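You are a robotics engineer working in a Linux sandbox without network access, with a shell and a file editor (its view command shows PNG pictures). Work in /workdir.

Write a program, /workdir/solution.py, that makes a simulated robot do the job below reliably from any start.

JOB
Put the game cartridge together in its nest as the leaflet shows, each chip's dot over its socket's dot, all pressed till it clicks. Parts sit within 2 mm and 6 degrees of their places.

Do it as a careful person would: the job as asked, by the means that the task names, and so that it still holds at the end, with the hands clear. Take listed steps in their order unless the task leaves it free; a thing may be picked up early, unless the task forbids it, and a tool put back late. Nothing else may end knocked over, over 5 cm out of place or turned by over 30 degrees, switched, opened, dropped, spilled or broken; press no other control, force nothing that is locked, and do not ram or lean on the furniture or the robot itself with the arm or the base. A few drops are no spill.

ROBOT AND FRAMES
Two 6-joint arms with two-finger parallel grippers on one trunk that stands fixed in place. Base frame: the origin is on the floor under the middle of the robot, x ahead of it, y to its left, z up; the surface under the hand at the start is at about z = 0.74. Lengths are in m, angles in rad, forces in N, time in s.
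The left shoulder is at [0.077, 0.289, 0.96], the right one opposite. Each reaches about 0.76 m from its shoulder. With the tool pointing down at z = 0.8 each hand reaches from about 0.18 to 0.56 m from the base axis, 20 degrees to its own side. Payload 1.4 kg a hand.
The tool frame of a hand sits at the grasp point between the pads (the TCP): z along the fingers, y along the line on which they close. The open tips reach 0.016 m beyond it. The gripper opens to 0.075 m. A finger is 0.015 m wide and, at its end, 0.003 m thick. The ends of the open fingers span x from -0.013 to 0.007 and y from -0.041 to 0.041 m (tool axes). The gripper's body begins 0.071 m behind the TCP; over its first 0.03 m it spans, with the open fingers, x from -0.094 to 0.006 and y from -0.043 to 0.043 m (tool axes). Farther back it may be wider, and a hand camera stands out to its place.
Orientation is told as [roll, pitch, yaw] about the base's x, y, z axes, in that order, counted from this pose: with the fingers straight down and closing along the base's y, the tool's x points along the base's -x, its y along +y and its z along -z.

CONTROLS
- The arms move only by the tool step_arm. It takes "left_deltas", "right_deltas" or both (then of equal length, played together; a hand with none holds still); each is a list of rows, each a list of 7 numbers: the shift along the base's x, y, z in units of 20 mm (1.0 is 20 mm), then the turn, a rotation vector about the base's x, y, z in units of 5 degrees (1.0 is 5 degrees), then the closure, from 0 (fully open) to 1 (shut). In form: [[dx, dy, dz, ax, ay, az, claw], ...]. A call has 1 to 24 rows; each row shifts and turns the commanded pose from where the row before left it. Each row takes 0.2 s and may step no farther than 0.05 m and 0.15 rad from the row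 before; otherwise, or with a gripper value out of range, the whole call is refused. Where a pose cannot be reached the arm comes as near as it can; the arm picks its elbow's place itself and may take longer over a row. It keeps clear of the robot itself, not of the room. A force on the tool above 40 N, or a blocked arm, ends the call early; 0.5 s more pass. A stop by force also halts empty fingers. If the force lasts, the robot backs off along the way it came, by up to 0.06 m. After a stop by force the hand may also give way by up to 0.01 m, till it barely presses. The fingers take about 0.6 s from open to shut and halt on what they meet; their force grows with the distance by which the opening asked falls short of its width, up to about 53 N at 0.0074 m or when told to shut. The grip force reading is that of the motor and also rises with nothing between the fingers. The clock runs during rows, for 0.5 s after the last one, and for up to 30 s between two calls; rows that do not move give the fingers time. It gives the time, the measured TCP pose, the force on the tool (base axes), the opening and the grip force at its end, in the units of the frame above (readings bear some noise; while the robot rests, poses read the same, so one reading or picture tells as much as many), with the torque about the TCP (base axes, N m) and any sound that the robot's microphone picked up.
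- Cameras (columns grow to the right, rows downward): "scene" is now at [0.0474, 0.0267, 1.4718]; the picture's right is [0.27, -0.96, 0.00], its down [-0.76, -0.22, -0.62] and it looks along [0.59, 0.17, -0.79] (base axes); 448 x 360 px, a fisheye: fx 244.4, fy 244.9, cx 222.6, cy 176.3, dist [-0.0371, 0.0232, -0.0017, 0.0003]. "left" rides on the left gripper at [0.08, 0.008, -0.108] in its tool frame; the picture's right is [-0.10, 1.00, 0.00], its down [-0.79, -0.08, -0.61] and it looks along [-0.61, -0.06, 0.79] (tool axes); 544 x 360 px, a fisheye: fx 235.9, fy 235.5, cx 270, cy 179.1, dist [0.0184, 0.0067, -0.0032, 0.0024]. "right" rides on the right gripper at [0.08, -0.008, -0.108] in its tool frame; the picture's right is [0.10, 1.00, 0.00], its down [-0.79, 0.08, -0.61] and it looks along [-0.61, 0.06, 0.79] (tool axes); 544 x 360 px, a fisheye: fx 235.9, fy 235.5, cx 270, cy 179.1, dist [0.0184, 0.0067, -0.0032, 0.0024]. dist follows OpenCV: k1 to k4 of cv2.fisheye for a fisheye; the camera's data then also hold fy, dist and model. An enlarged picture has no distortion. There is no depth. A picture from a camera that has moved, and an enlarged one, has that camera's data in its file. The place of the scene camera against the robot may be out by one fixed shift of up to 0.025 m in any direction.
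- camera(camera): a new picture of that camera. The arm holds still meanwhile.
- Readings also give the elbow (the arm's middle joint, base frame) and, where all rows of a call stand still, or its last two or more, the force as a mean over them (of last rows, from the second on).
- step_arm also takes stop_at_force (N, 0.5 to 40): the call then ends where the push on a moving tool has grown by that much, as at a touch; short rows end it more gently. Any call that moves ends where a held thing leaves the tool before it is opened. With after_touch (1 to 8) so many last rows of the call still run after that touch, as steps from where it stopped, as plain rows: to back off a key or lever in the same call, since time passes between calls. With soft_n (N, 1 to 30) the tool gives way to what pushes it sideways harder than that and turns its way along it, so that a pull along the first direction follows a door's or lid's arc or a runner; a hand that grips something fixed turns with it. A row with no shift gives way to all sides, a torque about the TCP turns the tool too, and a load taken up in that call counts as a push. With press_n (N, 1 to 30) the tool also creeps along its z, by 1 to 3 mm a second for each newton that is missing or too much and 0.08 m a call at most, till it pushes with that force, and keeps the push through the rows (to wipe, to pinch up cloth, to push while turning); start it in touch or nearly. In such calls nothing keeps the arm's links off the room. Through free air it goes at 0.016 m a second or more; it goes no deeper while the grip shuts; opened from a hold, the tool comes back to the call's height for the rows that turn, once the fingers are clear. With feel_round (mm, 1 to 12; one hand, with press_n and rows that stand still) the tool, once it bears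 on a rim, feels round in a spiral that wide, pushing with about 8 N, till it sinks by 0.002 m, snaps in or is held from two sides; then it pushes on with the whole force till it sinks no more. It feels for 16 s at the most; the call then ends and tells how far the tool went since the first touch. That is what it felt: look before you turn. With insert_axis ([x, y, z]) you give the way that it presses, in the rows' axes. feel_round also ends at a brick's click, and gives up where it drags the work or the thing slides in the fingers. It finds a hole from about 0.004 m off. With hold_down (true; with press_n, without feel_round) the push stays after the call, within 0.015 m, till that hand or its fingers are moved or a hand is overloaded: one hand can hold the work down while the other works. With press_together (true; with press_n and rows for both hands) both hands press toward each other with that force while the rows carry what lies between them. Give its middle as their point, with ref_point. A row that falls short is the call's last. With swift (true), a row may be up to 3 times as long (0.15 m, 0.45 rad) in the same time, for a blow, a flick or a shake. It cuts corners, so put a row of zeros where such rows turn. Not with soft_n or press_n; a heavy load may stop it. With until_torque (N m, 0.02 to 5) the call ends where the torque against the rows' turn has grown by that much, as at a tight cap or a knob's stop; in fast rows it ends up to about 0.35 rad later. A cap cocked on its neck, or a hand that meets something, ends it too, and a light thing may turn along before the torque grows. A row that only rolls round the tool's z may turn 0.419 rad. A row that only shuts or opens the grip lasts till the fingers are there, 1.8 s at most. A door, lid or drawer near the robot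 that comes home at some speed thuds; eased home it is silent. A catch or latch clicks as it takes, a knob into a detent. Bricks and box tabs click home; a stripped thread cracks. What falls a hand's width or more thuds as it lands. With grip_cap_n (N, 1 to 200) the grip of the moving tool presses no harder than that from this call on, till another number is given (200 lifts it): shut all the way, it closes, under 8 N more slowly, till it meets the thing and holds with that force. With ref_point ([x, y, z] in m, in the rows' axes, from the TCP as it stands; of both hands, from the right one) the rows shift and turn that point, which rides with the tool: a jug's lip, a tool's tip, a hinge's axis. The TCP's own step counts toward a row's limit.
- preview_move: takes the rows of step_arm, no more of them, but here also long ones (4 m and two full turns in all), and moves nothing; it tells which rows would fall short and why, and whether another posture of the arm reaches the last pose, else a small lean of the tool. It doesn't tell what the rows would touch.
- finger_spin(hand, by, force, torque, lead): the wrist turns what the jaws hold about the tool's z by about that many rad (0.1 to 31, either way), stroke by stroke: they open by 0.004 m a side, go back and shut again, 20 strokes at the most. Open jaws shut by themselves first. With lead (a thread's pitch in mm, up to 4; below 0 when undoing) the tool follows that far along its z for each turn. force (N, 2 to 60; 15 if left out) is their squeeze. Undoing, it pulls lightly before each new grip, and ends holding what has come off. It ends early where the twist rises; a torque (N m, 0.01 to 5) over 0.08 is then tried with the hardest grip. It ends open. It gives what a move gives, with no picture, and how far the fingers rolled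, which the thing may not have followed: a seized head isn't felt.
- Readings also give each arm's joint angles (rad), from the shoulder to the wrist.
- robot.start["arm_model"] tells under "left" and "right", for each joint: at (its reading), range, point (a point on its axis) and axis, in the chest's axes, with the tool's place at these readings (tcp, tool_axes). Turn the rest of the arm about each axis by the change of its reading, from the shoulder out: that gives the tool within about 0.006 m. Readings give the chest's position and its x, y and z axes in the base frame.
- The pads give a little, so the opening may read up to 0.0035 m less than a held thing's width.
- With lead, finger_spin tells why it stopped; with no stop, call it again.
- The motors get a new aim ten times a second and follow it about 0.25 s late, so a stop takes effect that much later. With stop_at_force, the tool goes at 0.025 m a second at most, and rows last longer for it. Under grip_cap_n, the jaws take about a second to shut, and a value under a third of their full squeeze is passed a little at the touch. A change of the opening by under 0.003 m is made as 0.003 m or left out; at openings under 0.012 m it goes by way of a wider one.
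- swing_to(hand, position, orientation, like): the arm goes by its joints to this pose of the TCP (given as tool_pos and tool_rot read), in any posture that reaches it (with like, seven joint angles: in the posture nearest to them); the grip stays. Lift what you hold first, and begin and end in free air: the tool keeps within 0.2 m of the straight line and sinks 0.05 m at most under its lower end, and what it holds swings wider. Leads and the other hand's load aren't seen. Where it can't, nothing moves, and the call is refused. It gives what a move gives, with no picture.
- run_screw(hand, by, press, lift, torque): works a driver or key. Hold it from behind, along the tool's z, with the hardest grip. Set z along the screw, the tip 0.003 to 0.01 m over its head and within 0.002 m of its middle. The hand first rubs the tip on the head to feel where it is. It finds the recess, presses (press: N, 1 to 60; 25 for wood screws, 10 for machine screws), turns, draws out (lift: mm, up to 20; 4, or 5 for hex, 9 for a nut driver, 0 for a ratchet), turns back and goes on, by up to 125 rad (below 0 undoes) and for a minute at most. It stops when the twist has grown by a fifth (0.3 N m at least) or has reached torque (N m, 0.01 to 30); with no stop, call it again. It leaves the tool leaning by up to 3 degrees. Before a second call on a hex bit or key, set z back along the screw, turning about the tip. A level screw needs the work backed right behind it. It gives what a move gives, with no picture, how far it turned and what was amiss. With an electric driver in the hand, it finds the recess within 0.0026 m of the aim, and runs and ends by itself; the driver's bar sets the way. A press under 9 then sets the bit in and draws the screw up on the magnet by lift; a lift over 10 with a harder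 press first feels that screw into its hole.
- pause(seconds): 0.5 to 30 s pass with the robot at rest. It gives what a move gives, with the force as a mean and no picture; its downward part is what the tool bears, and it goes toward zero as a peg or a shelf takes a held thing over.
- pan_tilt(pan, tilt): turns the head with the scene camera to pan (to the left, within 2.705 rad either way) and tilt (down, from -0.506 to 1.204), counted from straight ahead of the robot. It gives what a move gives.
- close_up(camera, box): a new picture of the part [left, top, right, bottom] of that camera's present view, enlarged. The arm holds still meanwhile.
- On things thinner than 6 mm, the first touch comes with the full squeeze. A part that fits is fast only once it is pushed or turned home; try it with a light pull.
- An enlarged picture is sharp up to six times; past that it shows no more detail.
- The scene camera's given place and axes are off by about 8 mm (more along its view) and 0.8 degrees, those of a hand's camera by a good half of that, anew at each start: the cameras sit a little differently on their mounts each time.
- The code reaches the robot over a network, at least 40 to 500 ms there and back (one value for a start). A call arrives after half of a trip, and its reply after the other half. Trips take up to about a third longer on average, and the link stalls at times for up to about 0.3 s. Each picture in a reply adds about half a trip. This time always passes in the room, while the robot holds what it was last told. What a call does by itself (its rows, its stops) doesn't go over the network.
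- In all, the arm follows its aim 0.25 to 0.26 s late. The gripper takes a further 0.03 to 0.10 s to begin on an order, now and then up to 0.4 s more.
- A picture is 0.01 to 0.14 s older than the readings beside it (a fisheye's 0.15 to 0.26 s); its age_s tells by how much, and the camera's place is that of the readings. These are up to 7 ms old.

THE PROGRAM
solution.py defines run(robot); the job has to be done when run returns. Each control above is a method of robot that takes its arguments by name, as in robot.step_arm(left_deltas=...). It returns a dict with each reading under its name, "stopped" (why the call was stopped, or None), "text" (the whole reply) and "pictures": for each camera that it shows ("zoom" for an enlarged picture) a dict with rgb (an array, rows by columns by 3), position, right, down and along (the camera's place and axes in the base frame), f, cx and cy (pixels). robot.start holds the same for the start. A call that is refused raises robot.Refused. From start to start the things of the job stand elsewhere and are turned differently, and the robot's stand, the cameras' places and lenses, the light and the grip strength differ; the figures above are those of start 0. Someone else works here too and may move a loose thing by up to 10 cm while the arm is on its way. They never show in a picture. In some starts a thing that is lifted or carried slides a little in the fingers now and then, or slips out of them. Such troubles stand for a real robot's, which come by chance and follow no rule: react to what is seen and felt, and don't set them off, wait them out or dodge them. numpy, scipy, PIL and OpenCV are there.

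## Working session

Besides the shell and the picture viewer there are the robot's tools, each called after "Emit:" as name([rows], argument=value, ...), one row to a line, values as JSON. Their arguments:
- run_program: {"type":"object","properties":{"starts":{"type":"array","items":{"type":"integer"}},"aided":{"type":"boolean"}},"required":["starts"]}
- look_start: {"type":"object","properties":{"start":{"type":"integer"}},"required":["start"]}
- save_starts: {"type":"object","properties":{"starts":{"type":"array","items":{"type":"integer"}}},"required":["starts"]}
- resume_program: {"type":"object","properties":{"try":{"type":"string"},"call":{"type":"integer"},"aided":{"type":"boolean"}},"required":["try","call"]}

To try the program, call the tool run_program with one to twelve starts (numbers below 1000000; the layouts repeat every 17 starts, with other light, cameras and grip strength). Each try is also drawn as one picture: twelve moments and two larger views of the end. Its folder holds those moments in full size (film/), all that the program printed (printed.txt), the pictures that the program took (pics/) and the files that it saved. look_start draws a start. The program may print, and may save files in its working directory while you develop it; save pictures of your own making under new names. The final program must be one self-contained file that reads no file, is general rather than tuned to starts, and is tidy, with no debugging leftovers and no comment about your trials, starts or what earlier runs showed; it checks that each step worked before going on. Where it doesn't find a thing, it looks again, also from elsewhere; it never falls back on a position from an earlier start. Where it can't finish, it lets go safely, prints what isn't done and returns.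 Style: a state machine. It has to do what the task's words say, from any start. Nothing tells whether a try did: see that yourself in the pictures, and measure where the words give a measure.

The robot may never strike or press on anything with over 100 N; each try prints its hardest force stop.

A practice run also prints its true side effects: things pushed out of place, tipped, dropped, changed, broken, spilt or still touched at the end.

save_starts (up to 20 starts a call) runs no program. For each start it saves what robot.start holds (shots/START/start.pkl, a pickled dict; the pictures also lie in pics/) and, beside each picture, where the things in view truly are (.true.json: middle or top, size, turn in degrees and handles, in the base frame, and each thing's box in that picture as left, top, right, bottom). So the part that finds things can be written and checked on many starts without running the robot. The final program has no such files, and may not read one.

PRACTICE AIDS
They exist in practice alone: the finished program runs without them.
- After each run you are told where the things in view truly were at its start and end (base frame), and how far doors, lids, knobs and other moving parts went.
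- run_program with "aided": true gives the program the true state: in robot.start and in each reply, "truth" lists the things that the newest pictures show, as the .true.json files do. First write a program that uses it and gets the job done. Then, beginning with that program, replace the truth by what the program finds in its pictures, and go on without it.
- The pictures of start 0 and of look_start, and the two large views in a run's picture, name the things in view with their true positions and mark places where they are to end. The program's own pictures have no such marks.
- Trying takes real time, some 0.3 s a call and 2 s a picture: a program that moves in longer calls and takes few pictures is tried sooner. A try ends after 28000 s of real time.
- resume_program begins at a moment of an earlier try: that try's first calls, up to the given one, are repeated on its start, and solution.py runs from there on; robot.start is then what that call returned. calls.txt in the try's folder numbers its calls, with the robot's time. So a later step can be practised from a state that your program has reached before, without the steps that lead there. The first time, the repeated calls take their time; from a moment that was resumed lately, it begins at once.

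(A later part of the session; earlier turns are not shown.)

```bash
cd /workdir && wc -l src/*.py && cat src/h_job.py
```

```text
   83 src/a_geometry.py
  217 src/b_shapes.py
  176 src/c_vision.py
  307 src/d_arm.py
  359 src/e_bench.py
  205 src/f_plan.py
  310 src/g_skills.py
  211 src/h_job.py
 1868 total
# ---------------------------------------------------------------- the job

SETBACKS_PER_PART = 12
LANDINGS = (0, 0), (0, 0), (0.7, 0), (-0.7, 0), (0, 0)


class Job:
    """The state machine: each state does one step, checks it and returns the next state."""

    def __init__(self, robot):
        self.robot = robot
        self.bench = Bench(robot)
        self.planner = Planner(self.bench)
        self.hands = Hands(self.bench, self.planner)
        self.part = None
        self.grip = self.place = self.to_seat = None
        self.setbacks = self.presses = self.rechecks = 0
        self.looked_from, self.candidates = [], []

    def run(self):
        state = self.survey
        while state:
            note("STATE", state.__name__, self.part and self.part.name)
            try:
                state = state()
            except (Trouble, self.robot.Refused, np.linalg.LinAlgError) as trouble:
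                state = self.recover(trouble, state)

    def survey(self):
        """Finds the tray, and the front shell, which may lie anywhere on it."""
        for arm in self.bench.arms:
            self.hands.park(arm)
        if not any(self.bench.find_tray(pan) for pan in (0.0, 0.3, -0.3)):
            raise Trouble("the tray is not in sight")
        shell = self.bench.parts[-1]
        for place in self.bench.search_tray(shell)[:1]:
            shell.pose, shell.likely_at = place, place[:3, 3]
        return self.calibrate

    def calibrate(self):
        """Each hand measures its camera's mount and looks at the nest."""
        for arm in self.bench.arms[::-1]:
            yaws = []
            while arm.camera is None or not self.bench.look(arm, WIDE_BOX).registered:
                if len(yaws) == 3:
                    raise Trouble(f"the {arm.side} hand's camera can't be matched to the tray")
                frame = self.planner.viewpoint((0, 0, 10), 90, [arm], yaws)[1]
                yaws.append(yaw_of(frame))
                self.hands.travel(arm, frame, FULL_OPENING)
                self.bench.calibrate(arm)
        return self.next_part

    def next_part(self):
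        """Takes the next part of the leaflet. If one has popped out again, all are pressed once more."""
        parts = self.bench.parts
        fitted = [part for part in parts if part.clicked]
        if self.bench.snaps - self.bench.pops < len(fitted) and all(part.seated for part in fitted):
            self.rechecks += 1
            for part in parts[-1:] if parts[-1].clicked else fitted:
                part.seated = False
        self.part = next((part for part in parts if not part.seated), None)
        self.setbacks = self.presses = 0
        self.looked_from, self.candidates, self.planner.failed_poses = [], [], []
        return self.locate if self.part and self.rechecks < 3 else self.withdraw

    def locate(self):
        """Looks closely where the part is likely to be."""
        part, bench = self.part, self.bench
        if part.likely_at is None:
            return self.search
        part.measured = False
        arm, frame = self.planner.viewpoint(part.likely_at, 70, self.hands.arms, self.looked_from)
        self.looked_from.append(yaw_of(frame))
        self.hands.travel(arm, frame, FULL_OPENING)
        self.hands.sight(arm, WIDE_BOX)
        view = bench.look(arm)
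        bench.mask_others(view, part)
        for reach in 12, 55:
            place, quality = bench.find_near(view, part, part.likely_at, reach)
            note("seek", reach, quality, place is not None and np.r_[place[:3, 3], yaw_of(place), tilt_of(place)])
            if quality > 0.62:
                part.pose, part.likely_at = place, place[:3, 3]
                self.looked_from, self.candidates = [], []
                near_seat = np.hypot(*gap(place, bench.seat_of(part))[:2]) < 5
                if near_seat and self.presses < 2 and bench.lies_in_seat(view, part):
                    return self.press
                return self.plan
        if len(self.looked_from) % 2 == 0:
            part.likely_at = None
        raise Trouble("it is not where it was expected")

    def search(self):
        """Looks over the whole tray with the head's camera."""
        self.part.pose = None
        if not self.candidates:
            if self.hands.active:
                self.hands.park(self.hands.active)
            self.candidates = self.bench.search_tray(self.part)[:2]
        if not self.candidates:
            raise Trouble("it is nowhere on the tray")
        self.part.likely_at, self.looked_from = self.candidates.pop(0)[:3, 3], []
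        return self.locate

    def plan(self):
        """Chooses the arm and the grip, and whether the part must be put down on its way."""
        part = self.part
        seat = raised(self.bench.seat_of(part), part.catch)
        self.grip, turned, self.place, self.to_seat = self.planner.route(part, seat, grip_on(part))
        if self.to_seat:
            self.place = raised(self.place, -part.catch)
        note("route", self.grip.arm.side, self.grip.width, yaw_of(turned @ self.grip.tips), np.degrees(np.arcsin(-self.grip.tips[2, 0])), self.to_seat, self.place[:3, 3], yaw_of(self.place @ self.grip.tips))
        if part.hand:
            return self.carry
        part.pose, part.measured = turned, True
        return self.pick

    def pick(self):
        self.hands.pick(self.part, self.grip)
        return self.carry

    def carry(self):
        part = self.part
        self.hands.travel(part.hand, raised(self.place, 25) @ inverse(part.in_hand))
        self.hands.watch(part)
        return self.insert if self.to_seat else self.set_down

    def set_down(self):
        """Puts the part down, so that it can be taken with another grip."""
        self.hands.set_down(self.part, self.place)
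        self.hands.release(self.part)
        return self.locate

    def insert(self):
        part, hands = self.part, self.hands
        hands.go(part.hand, raised(self.place, part.rim + 12) @ inverse(part.in_hand), 60)
        for attempt, aside in enumerate(LANDINGS):
            if attempt:
                hands.go(part.hand, raised(part.hand.tips, 12), 40)
            if hands.let_down(part, self.place, aside):
                break
        hands.release(part)
        self.presses = 0
        return self.inspect

    def inspect(self):
        """Measures how the part lies in its seat. All but the board must have clicked."""
        part, bench = self.part, self.bench
        part.measured = False
        view = self.hands.sight(self.hands.active)
        bench.follow_cartridge(view)
        if not bench.lies_in_seat(view, part):
            raise Trouble("it is not in its seat")
        seat = bench.seat_of(part)
        if part.clicked:
            part.pose = seat
        elif part is bench.parts[0] and part.pose[2, 3] < seat[2, 3] + 1:
            part.pose = level(*part.pose[:2, 3], seat[2, 3], yaw_of(part.pose))
        elif self.presses < 2:
            return self.press
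        else:
            raise Trouble("it does not go home")
        part.measured = part.seated = True
        return self.next_part

    def press(self):
        self.presses += 1
        self.hands.press(self.part, self.bench.seat_of(self.part))
        return self.inspect

    def recover(self, trouble, failed_state):
        """Decides how to go on after a step has failed."""
        note("TROUBLE", trouble)
        part = self.part
        self.setbacks += 1
        self.planner.failed_poses.append((self.hands.active, self.hands.goal))
        if part and part.hand and not self.hands.holds(part):
            part.likely_at = part.hand.tips[:3, 3] * (1, 1, 0)
            part.hand = part.pose = None
        if self.setbacks <= SETBACKS_PER_PART:
            if part and part.hand:
                return self.put_away if failed_state in (self.plan, self.put_away) else self.plan
            return self.locate if part else self.survey
        if self.setbacks == SETBACKS_PER_PART + 1:
            print(f"Giving up on {'the ' + part.name if part else 'the job'}: {trouble}.")
            return self.put_away if part and part.hand else self.withdraw
        return self.withdraw if self.setbacks == SETBACKS_PER_PART + 2 else self.report

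    def put_away(self):
        """Lays down a part that can't be fitted as it is held, with the hand as it was when it took it."""
        part, grip = self.part, self.hands.grasp.grip
        part.in_hand = inverse(grip.tips)
        place = self.planner.resting_place(part, grip)
        self.hands.travel(part.hand, raised(place, 25) @ grip.tips)
        self.hands.set_down(part, place)
        self.hands.release(part)
        return self.locate if self.setbacks <= SETBACKS_PER_PART else self.withdraw

    def withdraw(self):
        if self.part and self.part.hand:
            self.hands.release(self.part)
        if self.hands.active:
            self.hands.park(self.hands.active)
        return self.report

    def report(self):
        missing = [part.name for part in self.bench.parts if not part.seated]
        print("Not in place: " + ", ".join(missing) + "." if missing else "The cartridge is together.")


def run(robot):
    Job(robot).run()
```

```bash
cd /workdir && cat src/g_skills.py
```

```text
# ---------------------------------------------------------------- handling the parts

GRIP_FORCE = 30
PRESS_FORCES = 8, 16, 22, 27, 32
HOVER = 3.5
LEAST_MATCH = 0.35


def level_axes(frame):
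    return rotation((0, 0, yaw_of(frame) * DEG))


def tolerance(frame, across, along, height, tilt_deg, yaw_deg):
    """Scales a pose's error so that 1 is just good enough; x and y are the frame's, made level."""
    limits = np.array([across, along, height, tilt_deg * DEG, tilt_deg * DEG, yaw_deg * DEG])
    return np.kron(np.eye(2), level_axes(frame).T) / limits[:, None]


def squeezed(in_hand):
    """A part's pose in the hand once the pads have centred it and turned its sides square to them."""
    side = np.abs(in_hand[1, :2]).argmax()
    normal = in_hand[:3, side] * np.sign(in_hand[1, side])
    return twist(np.r_[0, -in_hand[1, 3], 0, np.cross(normal, (0, 1, 0))], in_hand[:3, 3]) @ in_hand


class Grasp:
    """How the held part was taken, how it lay in the hand when last measured, and how well its picture matched."""

    def __init__(self, grip, in_hand, opening, quality):
        self.grip, self.in_hand, self.opening, self.quality = grip, in_hand, opening, quality


class Hands:
    """What a hand does with a part. One hand works at a time, and the other waits aside."""

    def __init__(self, bench, planner):
        self.bench, self.planner = bench, planner
        self.active = None
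        self.grasp = self.goal = None

    @property
    def arms(self):
        return sorted(self.bench.arms, key=lambda arm: arm is not self.active)

    # Getting about

    def within_reach(self, arm, frame, most, bend=0.7):
        """The pose, drawn toward the shoulder as far as it takes to keep the elbow bent, at most by so much."""
        inward = (carry(arm.footing(), arm.chain.pivots[0]) - frame[:3, 3]) * (1, 1, 0)
        goals = [pose(shift * inward / np.linalg.norm(inward)) @ frame for shift in np.linspace(0, most, 5)]
        angles, reached = arm.solve(goals)
        return goals[(np.minimum(angles[:, 2], bend) * reached).argmax()]

    def rise(self, arm, height=TRAVEL_HEIGHT, bend=0.7):
        short = height - arm.tips[2, 3]
        way = max(short, 12)
        return short < 4 or arm.move(self.within_reach(arm, raised(arm.tips, way), way, bend), speed=80)

    def park(self, arm):
        """Takes a hand away from the tray. Tells whether it got there."""
        aside = hand_pose((270, 400 if arm.side == "left" else -400, 930), 0, 0)
        for height in 75, 90, 60:
            self.rise(arm, height, 0.9)
            if arm.move(arm.footing() @ aside, speed=200):
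                self.active = None if self.active is arm else self.active
                return True
        return False

    def go(self, arm, goal, speed):
        if not arm.move(goal, speed):
            raise Trouble("the arm did not get there")

    def travel(self, arm, goal, opening=None):
        """To a pose over the tray, above all that stands on it, with the other arm out of the way."""
        if self.active not in (None, arm) and not self.park(self.active):
            raise Trouble("the other arm is in the way")
        self.active, self.goal = arm, goal
        if not (self.rise(arm) and self.rise(arm)):
            raise Trouble("the hand did not rise")
        if opening is not None:
            arm.closure = 1 - min(opening, FULL_OPENING) / FULL_OPENING
        self.go(arm, self.within_reach(arm, raised(goal, max(0, TRAVEL_HEIGHT - goal[2, 3])), 24), 150)

    def sight(self, arm, box=NEAR_BOX):
        view = self.bench.look(arm, box)
        if not view.registered:
            raise Trouble("the hand's camera shows nothing known")
        return view

    def steer(self, arm, observe, limits, tries):
        """Looks and corrects till the hand is where observe() wants it, or no step would help.

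        Returns the scaled error.
        """
        for attempt in range(tries + 1):
            wanted = gap(observe(), arm.tips)
            error = np.linalg.norm(limits @ wanted)
            step, left_over = arm.best_step(wanted, limits)
            note("steer", wanted * U, left_over, error)
            if error < 1 + 0.07 * attempt or attempt == tries or (attempt and left_over > 0.85 * error):
                return error
            if not arm.nudge(step):
                raise Trouble("the arm was stopped")

    def line_up(self, arm, observe, limits, good_enough):
        """Comes down to the pose that observe() gives, anew from above if it ends too far off."""
        for approach in range(3):
            if approach:
                self.go(arm, raised(observe(), 10), 40)
            self.go(arm, raised(observe(), 1), 40)
            if self.steer(arm, observe, limits, 7) < good_enough + 0.5 * approach:
                return
        raise Trouble("the hand does not line up")

    def land(self, arm, observe, limits, depth):
        """Lines the hand up on the shoulder's arc through the pose that observe() gives, and sinks past it."""
        slant = arm.slant()
        limits = limits.copy()
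        limits[[0, 1, 3, 4, 5], 2] -= limits[[0, 1, 3, 4, 5]] @ slant
        goal = None

        def hover():
            nonlocal goal
            goal = observe()
            return twist(HOVER * slant, goal[:3, 3]) @ goal

        self.line_up(arm, hover, limits, 1.9)
        arm.sink(arm.tips[2, 3] - goal[2, 3] + depth)

    # Taking a part

    def pick(self, part, grip):
        arm, bench, located = grip.arm, self.bench, part.pose

        def observe(height):
            part.pose = located
            if bench.refit(self.sight(arm, WIDE_BOX), part) < LEAST_MATCH:
                raise Trouble("it is not where it was")
            return raised(part.pose @ grip.tips, height)

        room = self.planner.room(part.pose @ grip.tips, grip.width, part)
        along, aside, clear = 1.3 if part.is_round else 1.8, max(0.6, 0.15 * room), part.grip_depth + 4.5
        self.travel(arm, raised(part.pose @ grip.tips, 25), grip.width + room)
        self.line_up(arm, lambda: observe(clear), tolerance(part.pose @ grip.tips, 2, aside, 3, 2.5, 3), 2)
        self.go(arm, part.pose @ grip.tips, 20)
        if self.steer(arm, lambda: observe(0), tolerance(arm.tips, along, aside, part.grip_play, 2.5, 3), 10) > 2:
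            raise Trouble("the fingers do not get round it")
        if not self.close_on(part, grip):
            part.hand = None
            arm.set_opening(grip.width + room)
            raise Trouble("the fingers did not take it well")
        self.go(arm, raised(arm.tips, 14), 40)
        self.watch(part)

    def close_on(self, part, grip):
        """Shuts the fingers and measures how the part lies in them. Tells whether the grip is good."""
        arm, before, resting = grip.arm, grip.arm.tips, part.pose
        arm.emptied = part.measured = part.clicked = False
        arm.set_opening(0, grip_cap_n=GRIP_FORCE)
        note("closed", arm.opening, gap(before, resting @ grip.tips) * U, gap(arm.tips, before) * U)
        if not -2.4 < arm.opening - grip.width < 0.3:
            return False

        # The hand may give way as it shuts, with the part or without it, and may turn it or not.
        way = gap(arm.tips, before)[:3]
        part.taken_from = resting
        part.hand, part.in_hand = arm, squeezed(inverse(arm.tips) @ pose(way / 2) @ resting)
        turn = gap(arm.tips @ part.in_hand, resting)[3:]
        doubt = spread((0.7, 0.3, 0.2), (0.5, 0.6, 1), level_axes(arm.tips))
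        slide = way - arm.tips[:3, 1] * (way @ arm.tips[:3, 1])
        doubt[:3, :3] += np.outer(slide, slide) / 4
        doubt[3:, 3:] += np.outer(turn, turn) / 2
        view = self.bench.look(arm)
        edges = self.bench.edges_of(view, part.shape, part.pose)
        turns = [twist(np.r_[0, 0, 0, 0, 0, yaw * DEG], part.top) for yaw in range(-4, 5, 2)]
        fit = self.take_best(part, view.fit(edges, part.top, doubt, reaches=(10, 7, 5, 4, 3, 2, 2)),
                             [view.fit(edges, part.top, doubt, guess) for guess in view.search(edges, turns, 5, 0.4)])
        self.grasp = Grasp(grip, part.in_hand, arm.opening, fit.quality)
        note("grasp", fit.quality, gap(arm.tips, part.pose @ grip.tips) * U, gap(part.pose, resting) * U)
        off = gap(arm.tips, part.pose @ grip.tips)
        return fit.quality > LEAST_MATCH and np.hypot(*off[:2]) < 3.2 and abs(off[2]) < part.grip_play + 1.1

    def take_best(self, part, expected, others):
        """Corrects the held part's pose by the expected fit, unless another is clearly better."""
        fit = max([expected] + [other for other in others if other.matched > 1.2 * expected.matched],
                  key=lambda fit: fit.matched * (1 - 0.25 * np.linalg.norm(rotation_vector(fit.motion[:3, :3]))))
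        if fit.quality > LEAST_MATCH:
            part.pose = fit.motion @ part.pose
            part.in_hand = inverse(part.hand.tips) @ part.pose
        return fit

    def find_in_hand(self, view, part):
        """Measures the held part's pose, also if it has slid. Tells how well it matches."""
        tips = part.hand.tips
        edges = self.bench.edges_of(view, part.shape, part.pose)
        fit, others = view.fit(edges, part.top, spread((0.15, 0.1, 0.15), (0.3, 0.6, 0.3), tips[:3, :3])), []
        if fit.quality < 0.8 * self.grasp.quality:
            turns = [angle * DEG * tips[:3, 1] for angle in range(-32, 33, 8)]
            turns += [angle * DEG * tips[:3, 2] for angle in (-12, -8, -4, 4, 8, 12)]
            guesses = [twist(np.r_[0, 0, z, turn], tips[:3, 3]) for z in (-3, 0) for turn in turns]
            sliding = spread((0.7, 0.1, 4), (0.5, 3, 3), level_axes(tips))
            others = [view.fit(edges, part.top, sliding, guess)
                      for guess in [np.eye(4)] + view.search(edges, guesses, 10, 0.6, 4)]
            note("SLID?", fit.quality, [round(o.quality, 2) for o in others], self.grasp.quality)
        return self.take_best(part, fit, others).quality

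    def holds(self, part):
        return part.hand is not None and not part.hand.emptied and part.hand.opening > self.grasp.opening - 2.5

    def watch(self, part):
        """Looks at the part in the hand, and at what lies beyond it."""
        arm, grasp = part.hand, self.grasp
        if not self.holds(part):
            raise Trouble("it slipped out of the fingers")
        part.in_hand = grasp.in_hand
        view = self.bench.look(arm)
        quality = self.find_in_hand(view, part)
        slide = gap(part.in_hand, grasp.in_hand)
        note("watch", quality, slide * U)
        grasp.quality = max(quality, 0.95 * grasp.quality)
        extent = np.linalg.norm(slide[:3]) + np.linalg.norm(slide[3:]) * part.size[0] / 2
        if extent > 1:
            note("SLID", slide * U)
            grasp.in_hand = part.in_hand
        if extent > 3:
            raise Trouble("it slid in the fingers")
        return view

    # Putting it down

    def let_down(self, part, seat, aside):
        """Lines the part up over its seat and lowers it. Tells whether it got inside the rim."""
        def observe():
            if not self.watch(part).registered:
                raise Trouble("the hand's camera shows nothing known")
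            return pose(level_axes(arm.tips) @ (*aside, part.rim - 0.4)) @ seat @ inverse(part.in_hand)

        arm, snaps = part.hand, self.bench.snaps
        self.land(arm, observe, tolerance(seat, 0.45, 0.45, 2.5, 2, 8 if part.is_round else 26 / part.radius), 5)
        if self.bench.snaps == snaps:
            observe()
            if part.pressed_in_hand and np.hypot(*gap(part.pose, seat)[:2]) < 1.6:
                note("before", gap(part.pose, seat) * U)
                if not self.bear_down(arm, PRESS_FORCES[:-1]):
                    observe()
        part.clicked = self.bench.snaps > snaps
        if part.clicked:
            return True

        # The picture tells the part's distance only roughly: it may lie elsewhere on its line of sight.
        offset, ray = gap(part.pose, seat)[:3], part.top - (arm.tips @ arm.camera)[:3, 3]
        to_catch, to_rim = ((height - offset[2]) * ray / ray[2]
                            for height in (np.clip(offset[2], 0.3, part.catch), part.rim))
        against_inside = to_catch[2] ** 2 + (np.hypot(*(offset + to_catch)[:2]) / 0.7) ** 2
        against_rim = to_rim[2] ** 2 + (max(0, 1 - np.hypot(*(offset + to_rim)[:2])) / 0.4) ** 2 + 2
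        note("landed", gap(part.pose, seat) * U, against_inside, against_rim)
        if against_inside < min(against_rim, 9):
            return True
        if part.radius < 40 and abs(to_rim[2]) < 4:
            self.grasp.in_hand = inverse(arm.tips) @ pose(0.6 * to_rim) @ part.pose
        return False

    def set_down(self, part, place):
        arm = part.hand
        for height in 14, 5:
            self.bench.look(arm, WIDE_BOX)
            self.go(arm, raised(place, height) @ inverse(part.in_hand), 50)
        self.bench.look(arm, WIDE_BOX)
        arm.move(raised(place, -4) @ inverse(part.in_hand), speed=20, free=False)
        arm.push(3)
        registered = self.bench.look(arm, WIDE_BOX).registered
        note("set", gap(part.pose, place) * U)
        if registered and part.pose[2, 3] > place[2, 3] + 6:
            raise Trouble("something lies where it was to be put down")

    def release(self, part):
        arm = part.hand
        self.bench.carry_along(arm)
        width = self.grasp.opening + 0.8
        arm.push(0)
        arm.set_opening(max(width + self.planner.room(raised(arm.tips, 0.7), width, part, 0.3), 12.5))
        note("let go", arm.opening - width)
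        part.hand, part.likely_at = None, part.pose[:3, 3]
        arm.move(raised(arm.tips, 16), speed=50)

    def bear_down(self, arm, forces):
        """Presses harder and harder till something clicks. Tells whether it did."""
        snaps = arm.snaps
        for force in forces:
            if not arm.push(force) or arm.snaps > snaps:
                break
        note("bore", force, arm.reading[arm.side + "_wrist_force"])
        arm.push(0)
        return arm.snaps > snaps

    def press(self, part, seat):
        """Presses on a part with shut fingers."""
        arm, goal = self.planner.pressing_pose(part, seat, self.arms)

        def observe():
            self.sight(arm)
            return raised(goal, part.catch)

        self.travel(arm, raised(goal, 15), 0)
        snaps = arm.snaps
        self.land(arm, observe, tolerance(goal, *np.clip(part.size[:1] / 8, 0.9, 2).repeat(2), 2.5, 3, 6), 3)
        part.clicked |= arm.snaps > snaps or self.bear_down(arm, PRESS_FORCES)
        arm.move(raised(arm.tips, 16), speed=50)
```

```bash
cd /workdir && cat src/e_bench.py
```

```text
# ---------------------------------------------------------------- what stands where

NEAR_BOX, WIDE_BOX = [180, 55, 360, 235], [130, 0, 410, 280]
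UNSURE = 6.0 ** 2


def steps_within(limit, step):
    count = min(3, round(limit / step))
    return step * np.arange(-count, count + 1)


def thinned(heights, step):
    kept = []
    for height in heights:
        if not kept or height > kept[-1] + step:
            kept.append(height)
    return kept


class Trouble(Exception):
    """A step did not work."""


class Part:
    """A part of the cartridge, and what is known of its place.

    On its way down it meets its seat's rim at the height `rim` above the seat; once inside, it is
    let go at the height `catch`, and then pressed home. It looks the same at so many `turns`.
    The pads reach `depth` (a value and its tolerance) below its top. A part that would jump off
    its seat as the fingers open is `pressed_in_hand`.
    """

    def __init__(self, name, shape, size, holder, seat, rim, catch, depth, turns=1, grip_offsets=(0,),
                 pressed_in_hand=False):
        self.name, self.shape, self.size = name, shape, np.array(size)
        self.seat, self.rim, self.catch, self.turns = seat, rim, catch, turns
        (self.grip_depth, self.grip_play), self.grip_offsets = depth, grip_offsets
        self.pressed_in_hand = pressed_in_hand
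        self.likely_at = holder
        self.pose = self.doubt = None
        self.measured = False
        self.hand = self.in_hand = self.taken_from = None
        self.clicked = self.seated = False

    @property
    def top(self):
        return carry(self.pose, (0, 0, self.size[2]))

    @property
    def radius(self):
        return np.hypot(*self.size[:2]) / 2

    @property
    def is_round(self):
        return self.turns > 4


def make_parts():
    """The parts in the leaflet's order. Seats are on the board, but for its own and the shell's."""
    return [
        Part("board", board_shape(), (51, 90, 1.6), BOARD_FOAM, level(0, 0, 11.5), 5.0, 3.5, (2.7, 0.55)),
        Part("game chip", chip_shape(13.86, 40.4, 16, 7.89, 17.92, 31.77), (15.8, 40.4, CHIP_HEIGHT),
             PADS[0], level(13.5, 8, 2.6), 3.1, 1.5, (4.3, 0.7)),
        Part("save chip", chip_shape(13.86, 30.3, 12, 7.89, 12.83, 21.63), (15.8, 30.3, CHIP_HEIGHT),
             PADS[1], level(-13.5, 13, 2.6), 3.1, 1.5, (4.3, 0.7)),
        Part("lock chip", chip_shape(6.5, 20.1, 8, 4.11, 7.75), (8.2, 20.1, CHIP_HEIGHT),
             PADS[2], level(-13, -11.5, 2.6, 90), 3.1, 1.5, (4.3, 0.7)),
        Part("coin cell", cell_shape(), (19.6, 19.6, 3.1), CELL_POST, level(13, -28, 2.8), 3.6, 2.4, (3.4, 0.55),
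             turns=12),
        Part("tin shield", shield_shape(), (18.1, 20.05, 5.1), SHIELD_BLOCK, level(-14, -30.5, 1.6), 2.8, 1.4,
             (4.4, 0.7), turns=2, grip_offsets=(0, 2), pressed_in_hand=True),
        Part("front shell", front_shape(), (58, 100, 12), None, level(0, 0, 13.8), 3.8, 2.2, (7.5, 1.2),
             grip_offsets=(0, -18, 18)),
    ]


class Bench:
    """The tray and its parts, and the looking that keeps their places up to date."""

    def __init__(self, robot):
        self.robot, self.tray, self.parts = robot, tray_shape(), make_parts()
        self.back_shape, self.back_pose = back_shape(), np.eye(4)
        self.arms = [Arm(robot, side) for side in ("left", "right")]
        self.head = None

    @property
    def snaps(self):
        return sum(arm.snaps for arm in self.arms)

    @property
    def pops(self):
        return sum(arm.pops for arm in self.arms)

    def seat_of(self, part):
        """The part's place in the cartridge; of several like turns, the one nearest to how it lies."""
        board, shell = self.parts[0], self.parts[-1]
        seat = (self.back_pose if part in (board, shell) else board.pose) @ part.seat
        return max((seat @ level(0, 0, 0, 360 * k / part.turns) for k in range(part.turns)),
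                   key=lambda turned: turned[:3, 0] @ part.pose[:3, 0])

    def solids(self, without=None):
        placed = [part for part in self.parts if part.pose is not None and part is not without]
        return [(self.tray, np.eye(4)), (self.back_shape, self.back_pose)] + [(part.shape, part.pose) for part in placed]

    def edges_of(self, view, shape, frame):
        edges = view.unhidden(shape, frame, self.solids())
        return Shape().include(edges, chosen=view.clear(view.project(edges.points)))

    def landmarks(self, view, without=None):
        solids = self.solids(without)
        edges = view.unhidden(mat_shape(view.camera[:3, 3]).include(self.tray), np.eye(4), solids)
        edges.include(view.unhidden(self.back_shape, self.back_pose, solids))
        for part in self.parts:
            if part.measured and part is not without:
                edges.include(view.unhidden(part.shape, part.pose, solids))
        return edges

    def enlarge(self, camera, box):
        return self.robot.close_up(camera=camera, box=box)["pictures"]["zoom"]

    # The head's camera

    def head_view(self, point, half_width):
        """An enlarged picture around a point on the tray."""
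        lens = self.robot.start["pictures"]["scene"]
        ray = carry(inverse(self.head), point)
        off_axis = np.hypot(ray[0], ray[1]) + 1e-9
        middle = np.array([lens["cx"], lens["cy"]]) + lens["f"] * np.arctan2(off_axis, ray[2]) * ray[:2] / off_axis
        half = lens["f"] * half_width / np.linalg.norm(ray)
        middle = np.clip(middle, half, np.array(lens["rgb"].shape[1::-1]) - half)
        return View(self.enlarge("scene", np.r_[middle - half, middle + half].round().astype(int).tolist()), self.head)

    def find_tray(self, pan):
        self.robot.pan_tilt(pan=pan, tilt=1.08)
        picture = self.enlarge("scene", [114, 70, 334, 290])
        given = camera_pose(picture)
        ahead = given[:3, 3] + given[:3, 2] * (MAT_HEIGHT - given[2, 3]) / given[2, 2]
        view = View(picture, inverse(pose(ahead)) @ given)
        edges = view.unhidden(back_shape().include(self.tray), np.eye(4), self.solids())
        guesses = view.search(edges, [level(0, 0, 0, yaw) for yaw in range(-44, 45, 2)], 260, 2.5)
        fits = [view.fit(edges, np.zeros(3), spread((400, 400, 20), (1, 1, 40)), guess) for guess in guesses]
        self.head = inverse(max(fits, key=lambda fit: fit.matched).motion) @ view.camera
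        view = self.head_view((-25, -45, 0), 135)
        self.register(view, np.zeros(3), spread(15, 1.5))
        self.head = view.camera
        seen = given @ inverse(self.head)
        for arm in self.arms:
            arm.base = inverse(level(seen[0, 3], seen[1, 3], MAT_HEIGHT, yaw_of(seen)))
        return view.registered

    def search_tray(self, part):
        """Poses at which the head's camera sees something like the part: the likeliest first."""
        if part.radius > 40:
            middles, reach, cell = [(-55, 0, 0)], np.array([190, 290]), 2.2
        else:
            middles, reach, cell = itertools.product((-135, 30), (-210, -70, 70, 210), [0]), np.array([90, 80]), 0.9
        found = []
        for middle in middles:
            view = self.head_view(middle, reach.max() + 20)
            self.mask_others(view, part)
            found += self.seek(view, part, middle, reach, cell)
        return [place for place, fit in sorted(found, key=lambda entry: -entry[1].support) if fit.quality > 0.4]

    def mask_others(self, view, part):
        """Leaves the small parts out of the search for another part."""
        corners = np.array(list(itertools.product((-0.5, 0.5), (-0.5, 0.5), (0, 1))))
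        for other in self.parts[1:-1]:
            if other is not part:
                view.cover(carry(pose(other.likely_at) if other.pose is None else other.pose, corners * other.size), 1)

    # The hands' cameras

    def register(self, view, centre, doubt):
        """Corrects the view's camera so that the known things lie where it shows them."""
        edges = self.landmarks(view)
        pixels, size = view.project(edges.points), view.rgb.shape[0]
        edges = Shape().include(edges, chosen=(np.abs(pixels - size / 2) < 0.6 * size).all(1))
        inside = Shape().include(edges, chosen=view.clear(view.project(edges.points)))
        fit, rich = view.fit(edges, centre, doubt), len(inside.points) > 80
        for slack, good_enough in (0, 0.7 if np.trace(doubt) < 4 else 2), (4, 0.6 * rich), (12, 0.55 * rich):
            if fit.quality < good_enough:
                wider = doubt + spread(slack, slack / 4)
                reach, rise, yaw = np.sqrt([wider[0, 0] + wider[1, 1], wider[2, 2], wider[5, 5]])
                guesses = [twist(np.array([0, 0, z, 0, 0, a]), centre)
                           for z in steps_within(2 * rise, 5) for a in steps_within(2 * yaw, 0.03)]
                for guess in view.search(inside, guesses, 6 + 3 * reach, 1.0 if reach < 10 else 1.5):
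                    other = view.fit(edges, centre, wider, guess, (14, 10, 7, 5, 4, 3, 2, 2))
                    fit = other if other.matched > fit.matched else fit
        view.registered = fit.quality > 0.45 and (rich or np.trace(doubt) < UNSURE)
        if view.registered:
            view.camera = inverse(fit.motion) @ view.camera
        return fit

    def calibrate(self, arm):
        """Finds where the hand's camera sits, from the fingers in its picture."""
        picture, upright = self.enlarge(arm.side, NEAR_BOX), pose(axes=DOWN)
        view = View(picture, upright @ inverse(arm.chain.forward(arm.angles)[0]) @ camera_pose(picture))
        edges = Shape().include(fingers_shape(arm.opening), upright)
        guesses = view.search(edges, [pose((0, 0, z)) for z in range(-16, 17, 4)], 22, 0.7)
        fit = max((view.fit(edges, np.zeros(3), spread(8, 0.5), guess) for guess in guesses),
                  key=lambda fit: fit.matched)
        note("mount", fit.quality)
        if fit.quality > 0.6:
            arm.camera = upright @ inverse(fit.motion) @ view.camera

    def look(self, arm, box=NEAR_BOX):
        """A picture from the hand, which corrects the hand's place if it shows known things."""
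        doubt = arm.expect()
        if box is NEAR_BOX and np.trace(doubt) > UNSURE:
            self.look(arm, WIDE_BOX)
            doubt = arm.expect()
        tips = arm.tips
        view = View(self.enlarge(arm.side, box), tips @ arm.camera)
        for side, heights in itertools.product((-1, 1), ((-0.3, 27), (27, 85))):
            view.cover(carry(tips, finger_corners(side, arm.opening, heights)))
        view.cover(carry(tips, list(itertools.product((7, -90), (-65, 65), (-80, -100)))))
        self.carry_along(arm)
        fit = self.register(view, tips[:3, 3], doubt)
        if view.registered:
            arm.correct(view.camera @ inverse(arm.camera), fit.information)
            self.carry_along(arm)
        return view

    def carry_along(self, arm):
        for part in self.parts:
            if part.hand is arm:
                part.pose = arm.tips @ part.in_hand

    def refit(self, view, part):
        """Corrects a part's pose within its doubt. Tells how well it then matches the picture."""
        edges = self.edges_of(view, part.shape, part.pose)
        depths = steps_within(1.5 * np.sqrt(part.doubt[2, 2]), 1.5)
        fits = [view.fit(edges, part.top, part.doubt, pose(depth * part.doubt[:3, 2] / part.doubt[2, 2]))
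                for depth in depths]
        fit = max(fits, key=lambda fit: fit.support)
        if fit.quality > 0.4:
            part.pose = fit.motion @ part.pose
        return fit.quality

    def follow_cartridge(self, view):
        """The back shell has some play in the nest, and takes the fitted parts with it."""
        fitted = [part for part in self.parts if part.seated]
        edges = self.edges_of(view, self.back_shape, self.back_pose)
        for part in fitted:
            edges.include(self.edges_of(view, part.shape, part.pose))
        middle, play = self.parts[0].seat[:3, 3], spread((0.5, 0.5, 0.01), (0.01, 0.01, 0.4))
        cartridge = view.fit(edges, middle, play)
        nest = view.fit(self.edges_of(view, self.tray, np.eye(4)), middle, play)
        if min(nest.matched, cartridge.matched) > 80:
            shift = inverse(nest.motion) @ cartridge.motion
            view.camera = inverse(nest.motion) @ view.camera
            self.back_pose = shift @ self.back_pose
            for part in fitted:
                part.pose = shift @ part.pose
        note("back", nest.matched, cartridge.matched, gap(self.back_pose, np.eye(4))[[0, 1, 5]] * U[[0, 1, 5]])

    def may_lie_at(self, view, part, place):
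        """The part can't lie under known things, nor where the picture shows the edges that it would hide."""
        top = carry(place, (0, 0, part.size[2]))
        if max(self.levels_near(top, 0.1, part)) > top[2]:
            return False
        edges = self.landmarks(view, part)
        under = view.hidden(edges.points, [(part.shape, place)], np.array([1.5, 1.5, 0.1]))
        if not under.any():
            return True
        _, _, weights, seen = view.find_edges(edges.points[under], edges.tangents[under], edges.shades[under], 2)
        note("through", seen.sum(), weights[seen].mean() if seen.any() else 0)
        return seen.sum() < 16 or weights[seen].mean() < 0.58

    def lies_in_seat(self, view, part):
        """Whether the part lies inside its seat's rim. If so, its pose is corrected."""
        seat, before = self.seat_of(part), part.pose
        play = 0.1 if part.clicked else 0.3
        fits = []
        for height in 0, part.catch, part.rim:
            part.pose = raised(seat, height)
            edges = self.edges_of(view, part.shape, part.pose)
            fits.append((view.fit(edges, part.top, spread((play, play, 1.5), (1, 1, 1))), part.pose))
        best, start = max(fits, key=lambda entry: entry[0].quality)
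        turns = [twist(np.r_[0, 0, 0, 0, 0, yaw * DEG], part.top) for yaw in range(-15, 16, 5)]
        for guess in [] if part.clicked else view.search(edges, turns, 9, 0.6):
            other = view.fit(edges, part.top, spread((5, 5, 1), (3, 3, 8)), guess)
            if other.quality > best.quality + 0.15:
                best, start = other, part.pose
        offset = gap(best.motion @ start, seat)
        note("rest", best.quality, offset * U, part.clicked)
        inside = (best.quality > 0.45 and np.hypot(*offset[:2]) < 1.3 and offset[2] < part.rim
                  and np.hypot(*offset[3:5]) < 7 * DEG and (abs(offset[5]) < 5 * DEG or part.is_round)
                  and (part.clicked or self.may_lie_at(view, part, best.motion @ start)))
        part.pose = best.motion @ start if inside else before
        return inside

    def levels_near(self, point, reach, without):
        """The heights of what a part could lie on near this point."""
        inside = np.minimum(point[:2] - MAT_LOW, MAT_HIGH - point[:2]).min()
        heights = {height for height, near in ((0, inside > -reach), (TABLE, inside < reach)) if near}
        for shape, place in self.solids(without):
            local = carry(inverse(place), point)[:2]
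            near = (np.maximum(shape.boxes[:, 0, :2] - local, local - shape.boxes[:, 1, :2]) < reach).all(1)
            heights |= set(np.round(place[2, 3] + shape.boxes[near, 1, 2], 1))
        return sorted(height for height in heights if height < 30)

    def find_near(self, view, part, point, reach):
        """The part's pose near a point and how well it matches: level, unless a tilt fits far better."""
        point = np.array(point, float)
        found = []
        for height in thinned(self.levels_near(point, reach, part), 2.5):
            found += self.seek(view, part, np.r_[point[:2], height], reach, 0.6 if part.radius < 40 else 1.0)
        found.sort(key=lambda entry: -entry[1].support)
        if not found:
            return None, 0.0
        part.doubt = spread((0.7, 0.7, 0.05), (0.05, 0.05, 0.7))
        for (place, fit), holder in itertools.product(found, PADS + (BOARD_FOAM, CELL_POST, SHIELD_BLOCK)):
            if (np.linalg.norm(place[:3, 3] - holder) < 5 and fit.support > 0.75 * found[0][1].support
                    and fit.quality > 0.5):
                return self.lay_on(view, part, place, holder[2])
        place = found[0][0]
        heights = self.levels_near(place[:3, 3], part.radius, part)
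        place, quality = max((self.lay_on(view, part, place, height) for height in heights), key=lambda entry: entry[1])
        if len(heights) > 1:
            loose = [self.settle(view, part, start, spread((3, 3, 2), (6, 6, 5)), (12, 9, 7, 5, 4, 3, 2, 2))
                     for start, _ in found[:4]]
            tilted, gain = max(loose, key=lambda entry: entry[1])
            note("tilted", quality, gain, tilt_of(tilted), tilted[:3, 3])
            if gain > quality + (0.12 if quality > 0.85 else 0):
                # A leaning part may be anywhere on its line of sight.
                place, quality, ray = tilted, gain, tilted[:3, 3] - view.camera[:3, 3]
                part.doubt += spread(0, (4, 4, 2))
                part.doubt[:3, :3] += np.outer(ray, ray) * (3 / ray[2]) ** 2
        return place, quality

    def lay_on(self, view, part, place, height):
        """The pose and match of the part if it lies level at this height, on the same line of sight."""
        top, eye = carry(place, (0, 0, part.size[2])), view.camera[:3, 3]
        top = eye + (top - eye) * (height + part.size[2] - eye[2]) / (top[2] - eye[2])
        return self.settle(view, part, level(*top[:2], height, yaw_of(place)), spread((2, 2, 0.05), (0.05, 0.05, 3)))

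    def settle(self, view, part, place, doubt, reaches=(5, 4, 3, 2, 2)):
        edges = view.unhidden(part.shape, place, [(part.shape, place)])
        fit = view.fit(edges, carry(place, (0, 0, part.size[2])), doubt, reaches=reaches)
        place = fit.motion @ place
        return place, self.may_lie_at(view, part, place) * fit.matched / max(fit.seen, 0.6 * len(edges.points))

    def seek(self, view, part, point, reach, cell):
        """Poses of a level part near a point, turned any way, with their fits."""
        frame = pose(point)
        edges = Shape().include(part.shape, frame)
        step = min(6, np.degrees(2.5 * cell / (part.size[1] / 2)))
        guesses = [frame @ level(0, 0, 0, yaw) @ inverse(frame) for yaw in np.arange(0, 360 / part.turns, step)]
        found = []
        for guess in view.search(edges, guesses, reach, cell, 4):
            place = guess @ frame
            fit = view.fit(view.unhidden(part.shape, place, [(part.shape, place)]), place[:3, 3],
                           spread((3, 3, 0.3), (0.3, 0.3, 5)), reaches=(5, 4, 3, 2, 2))
            if self.may_lie_at(view, part, fit.motion @ place):
                found.append((fit.motion @ place, fit))
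        return found
```

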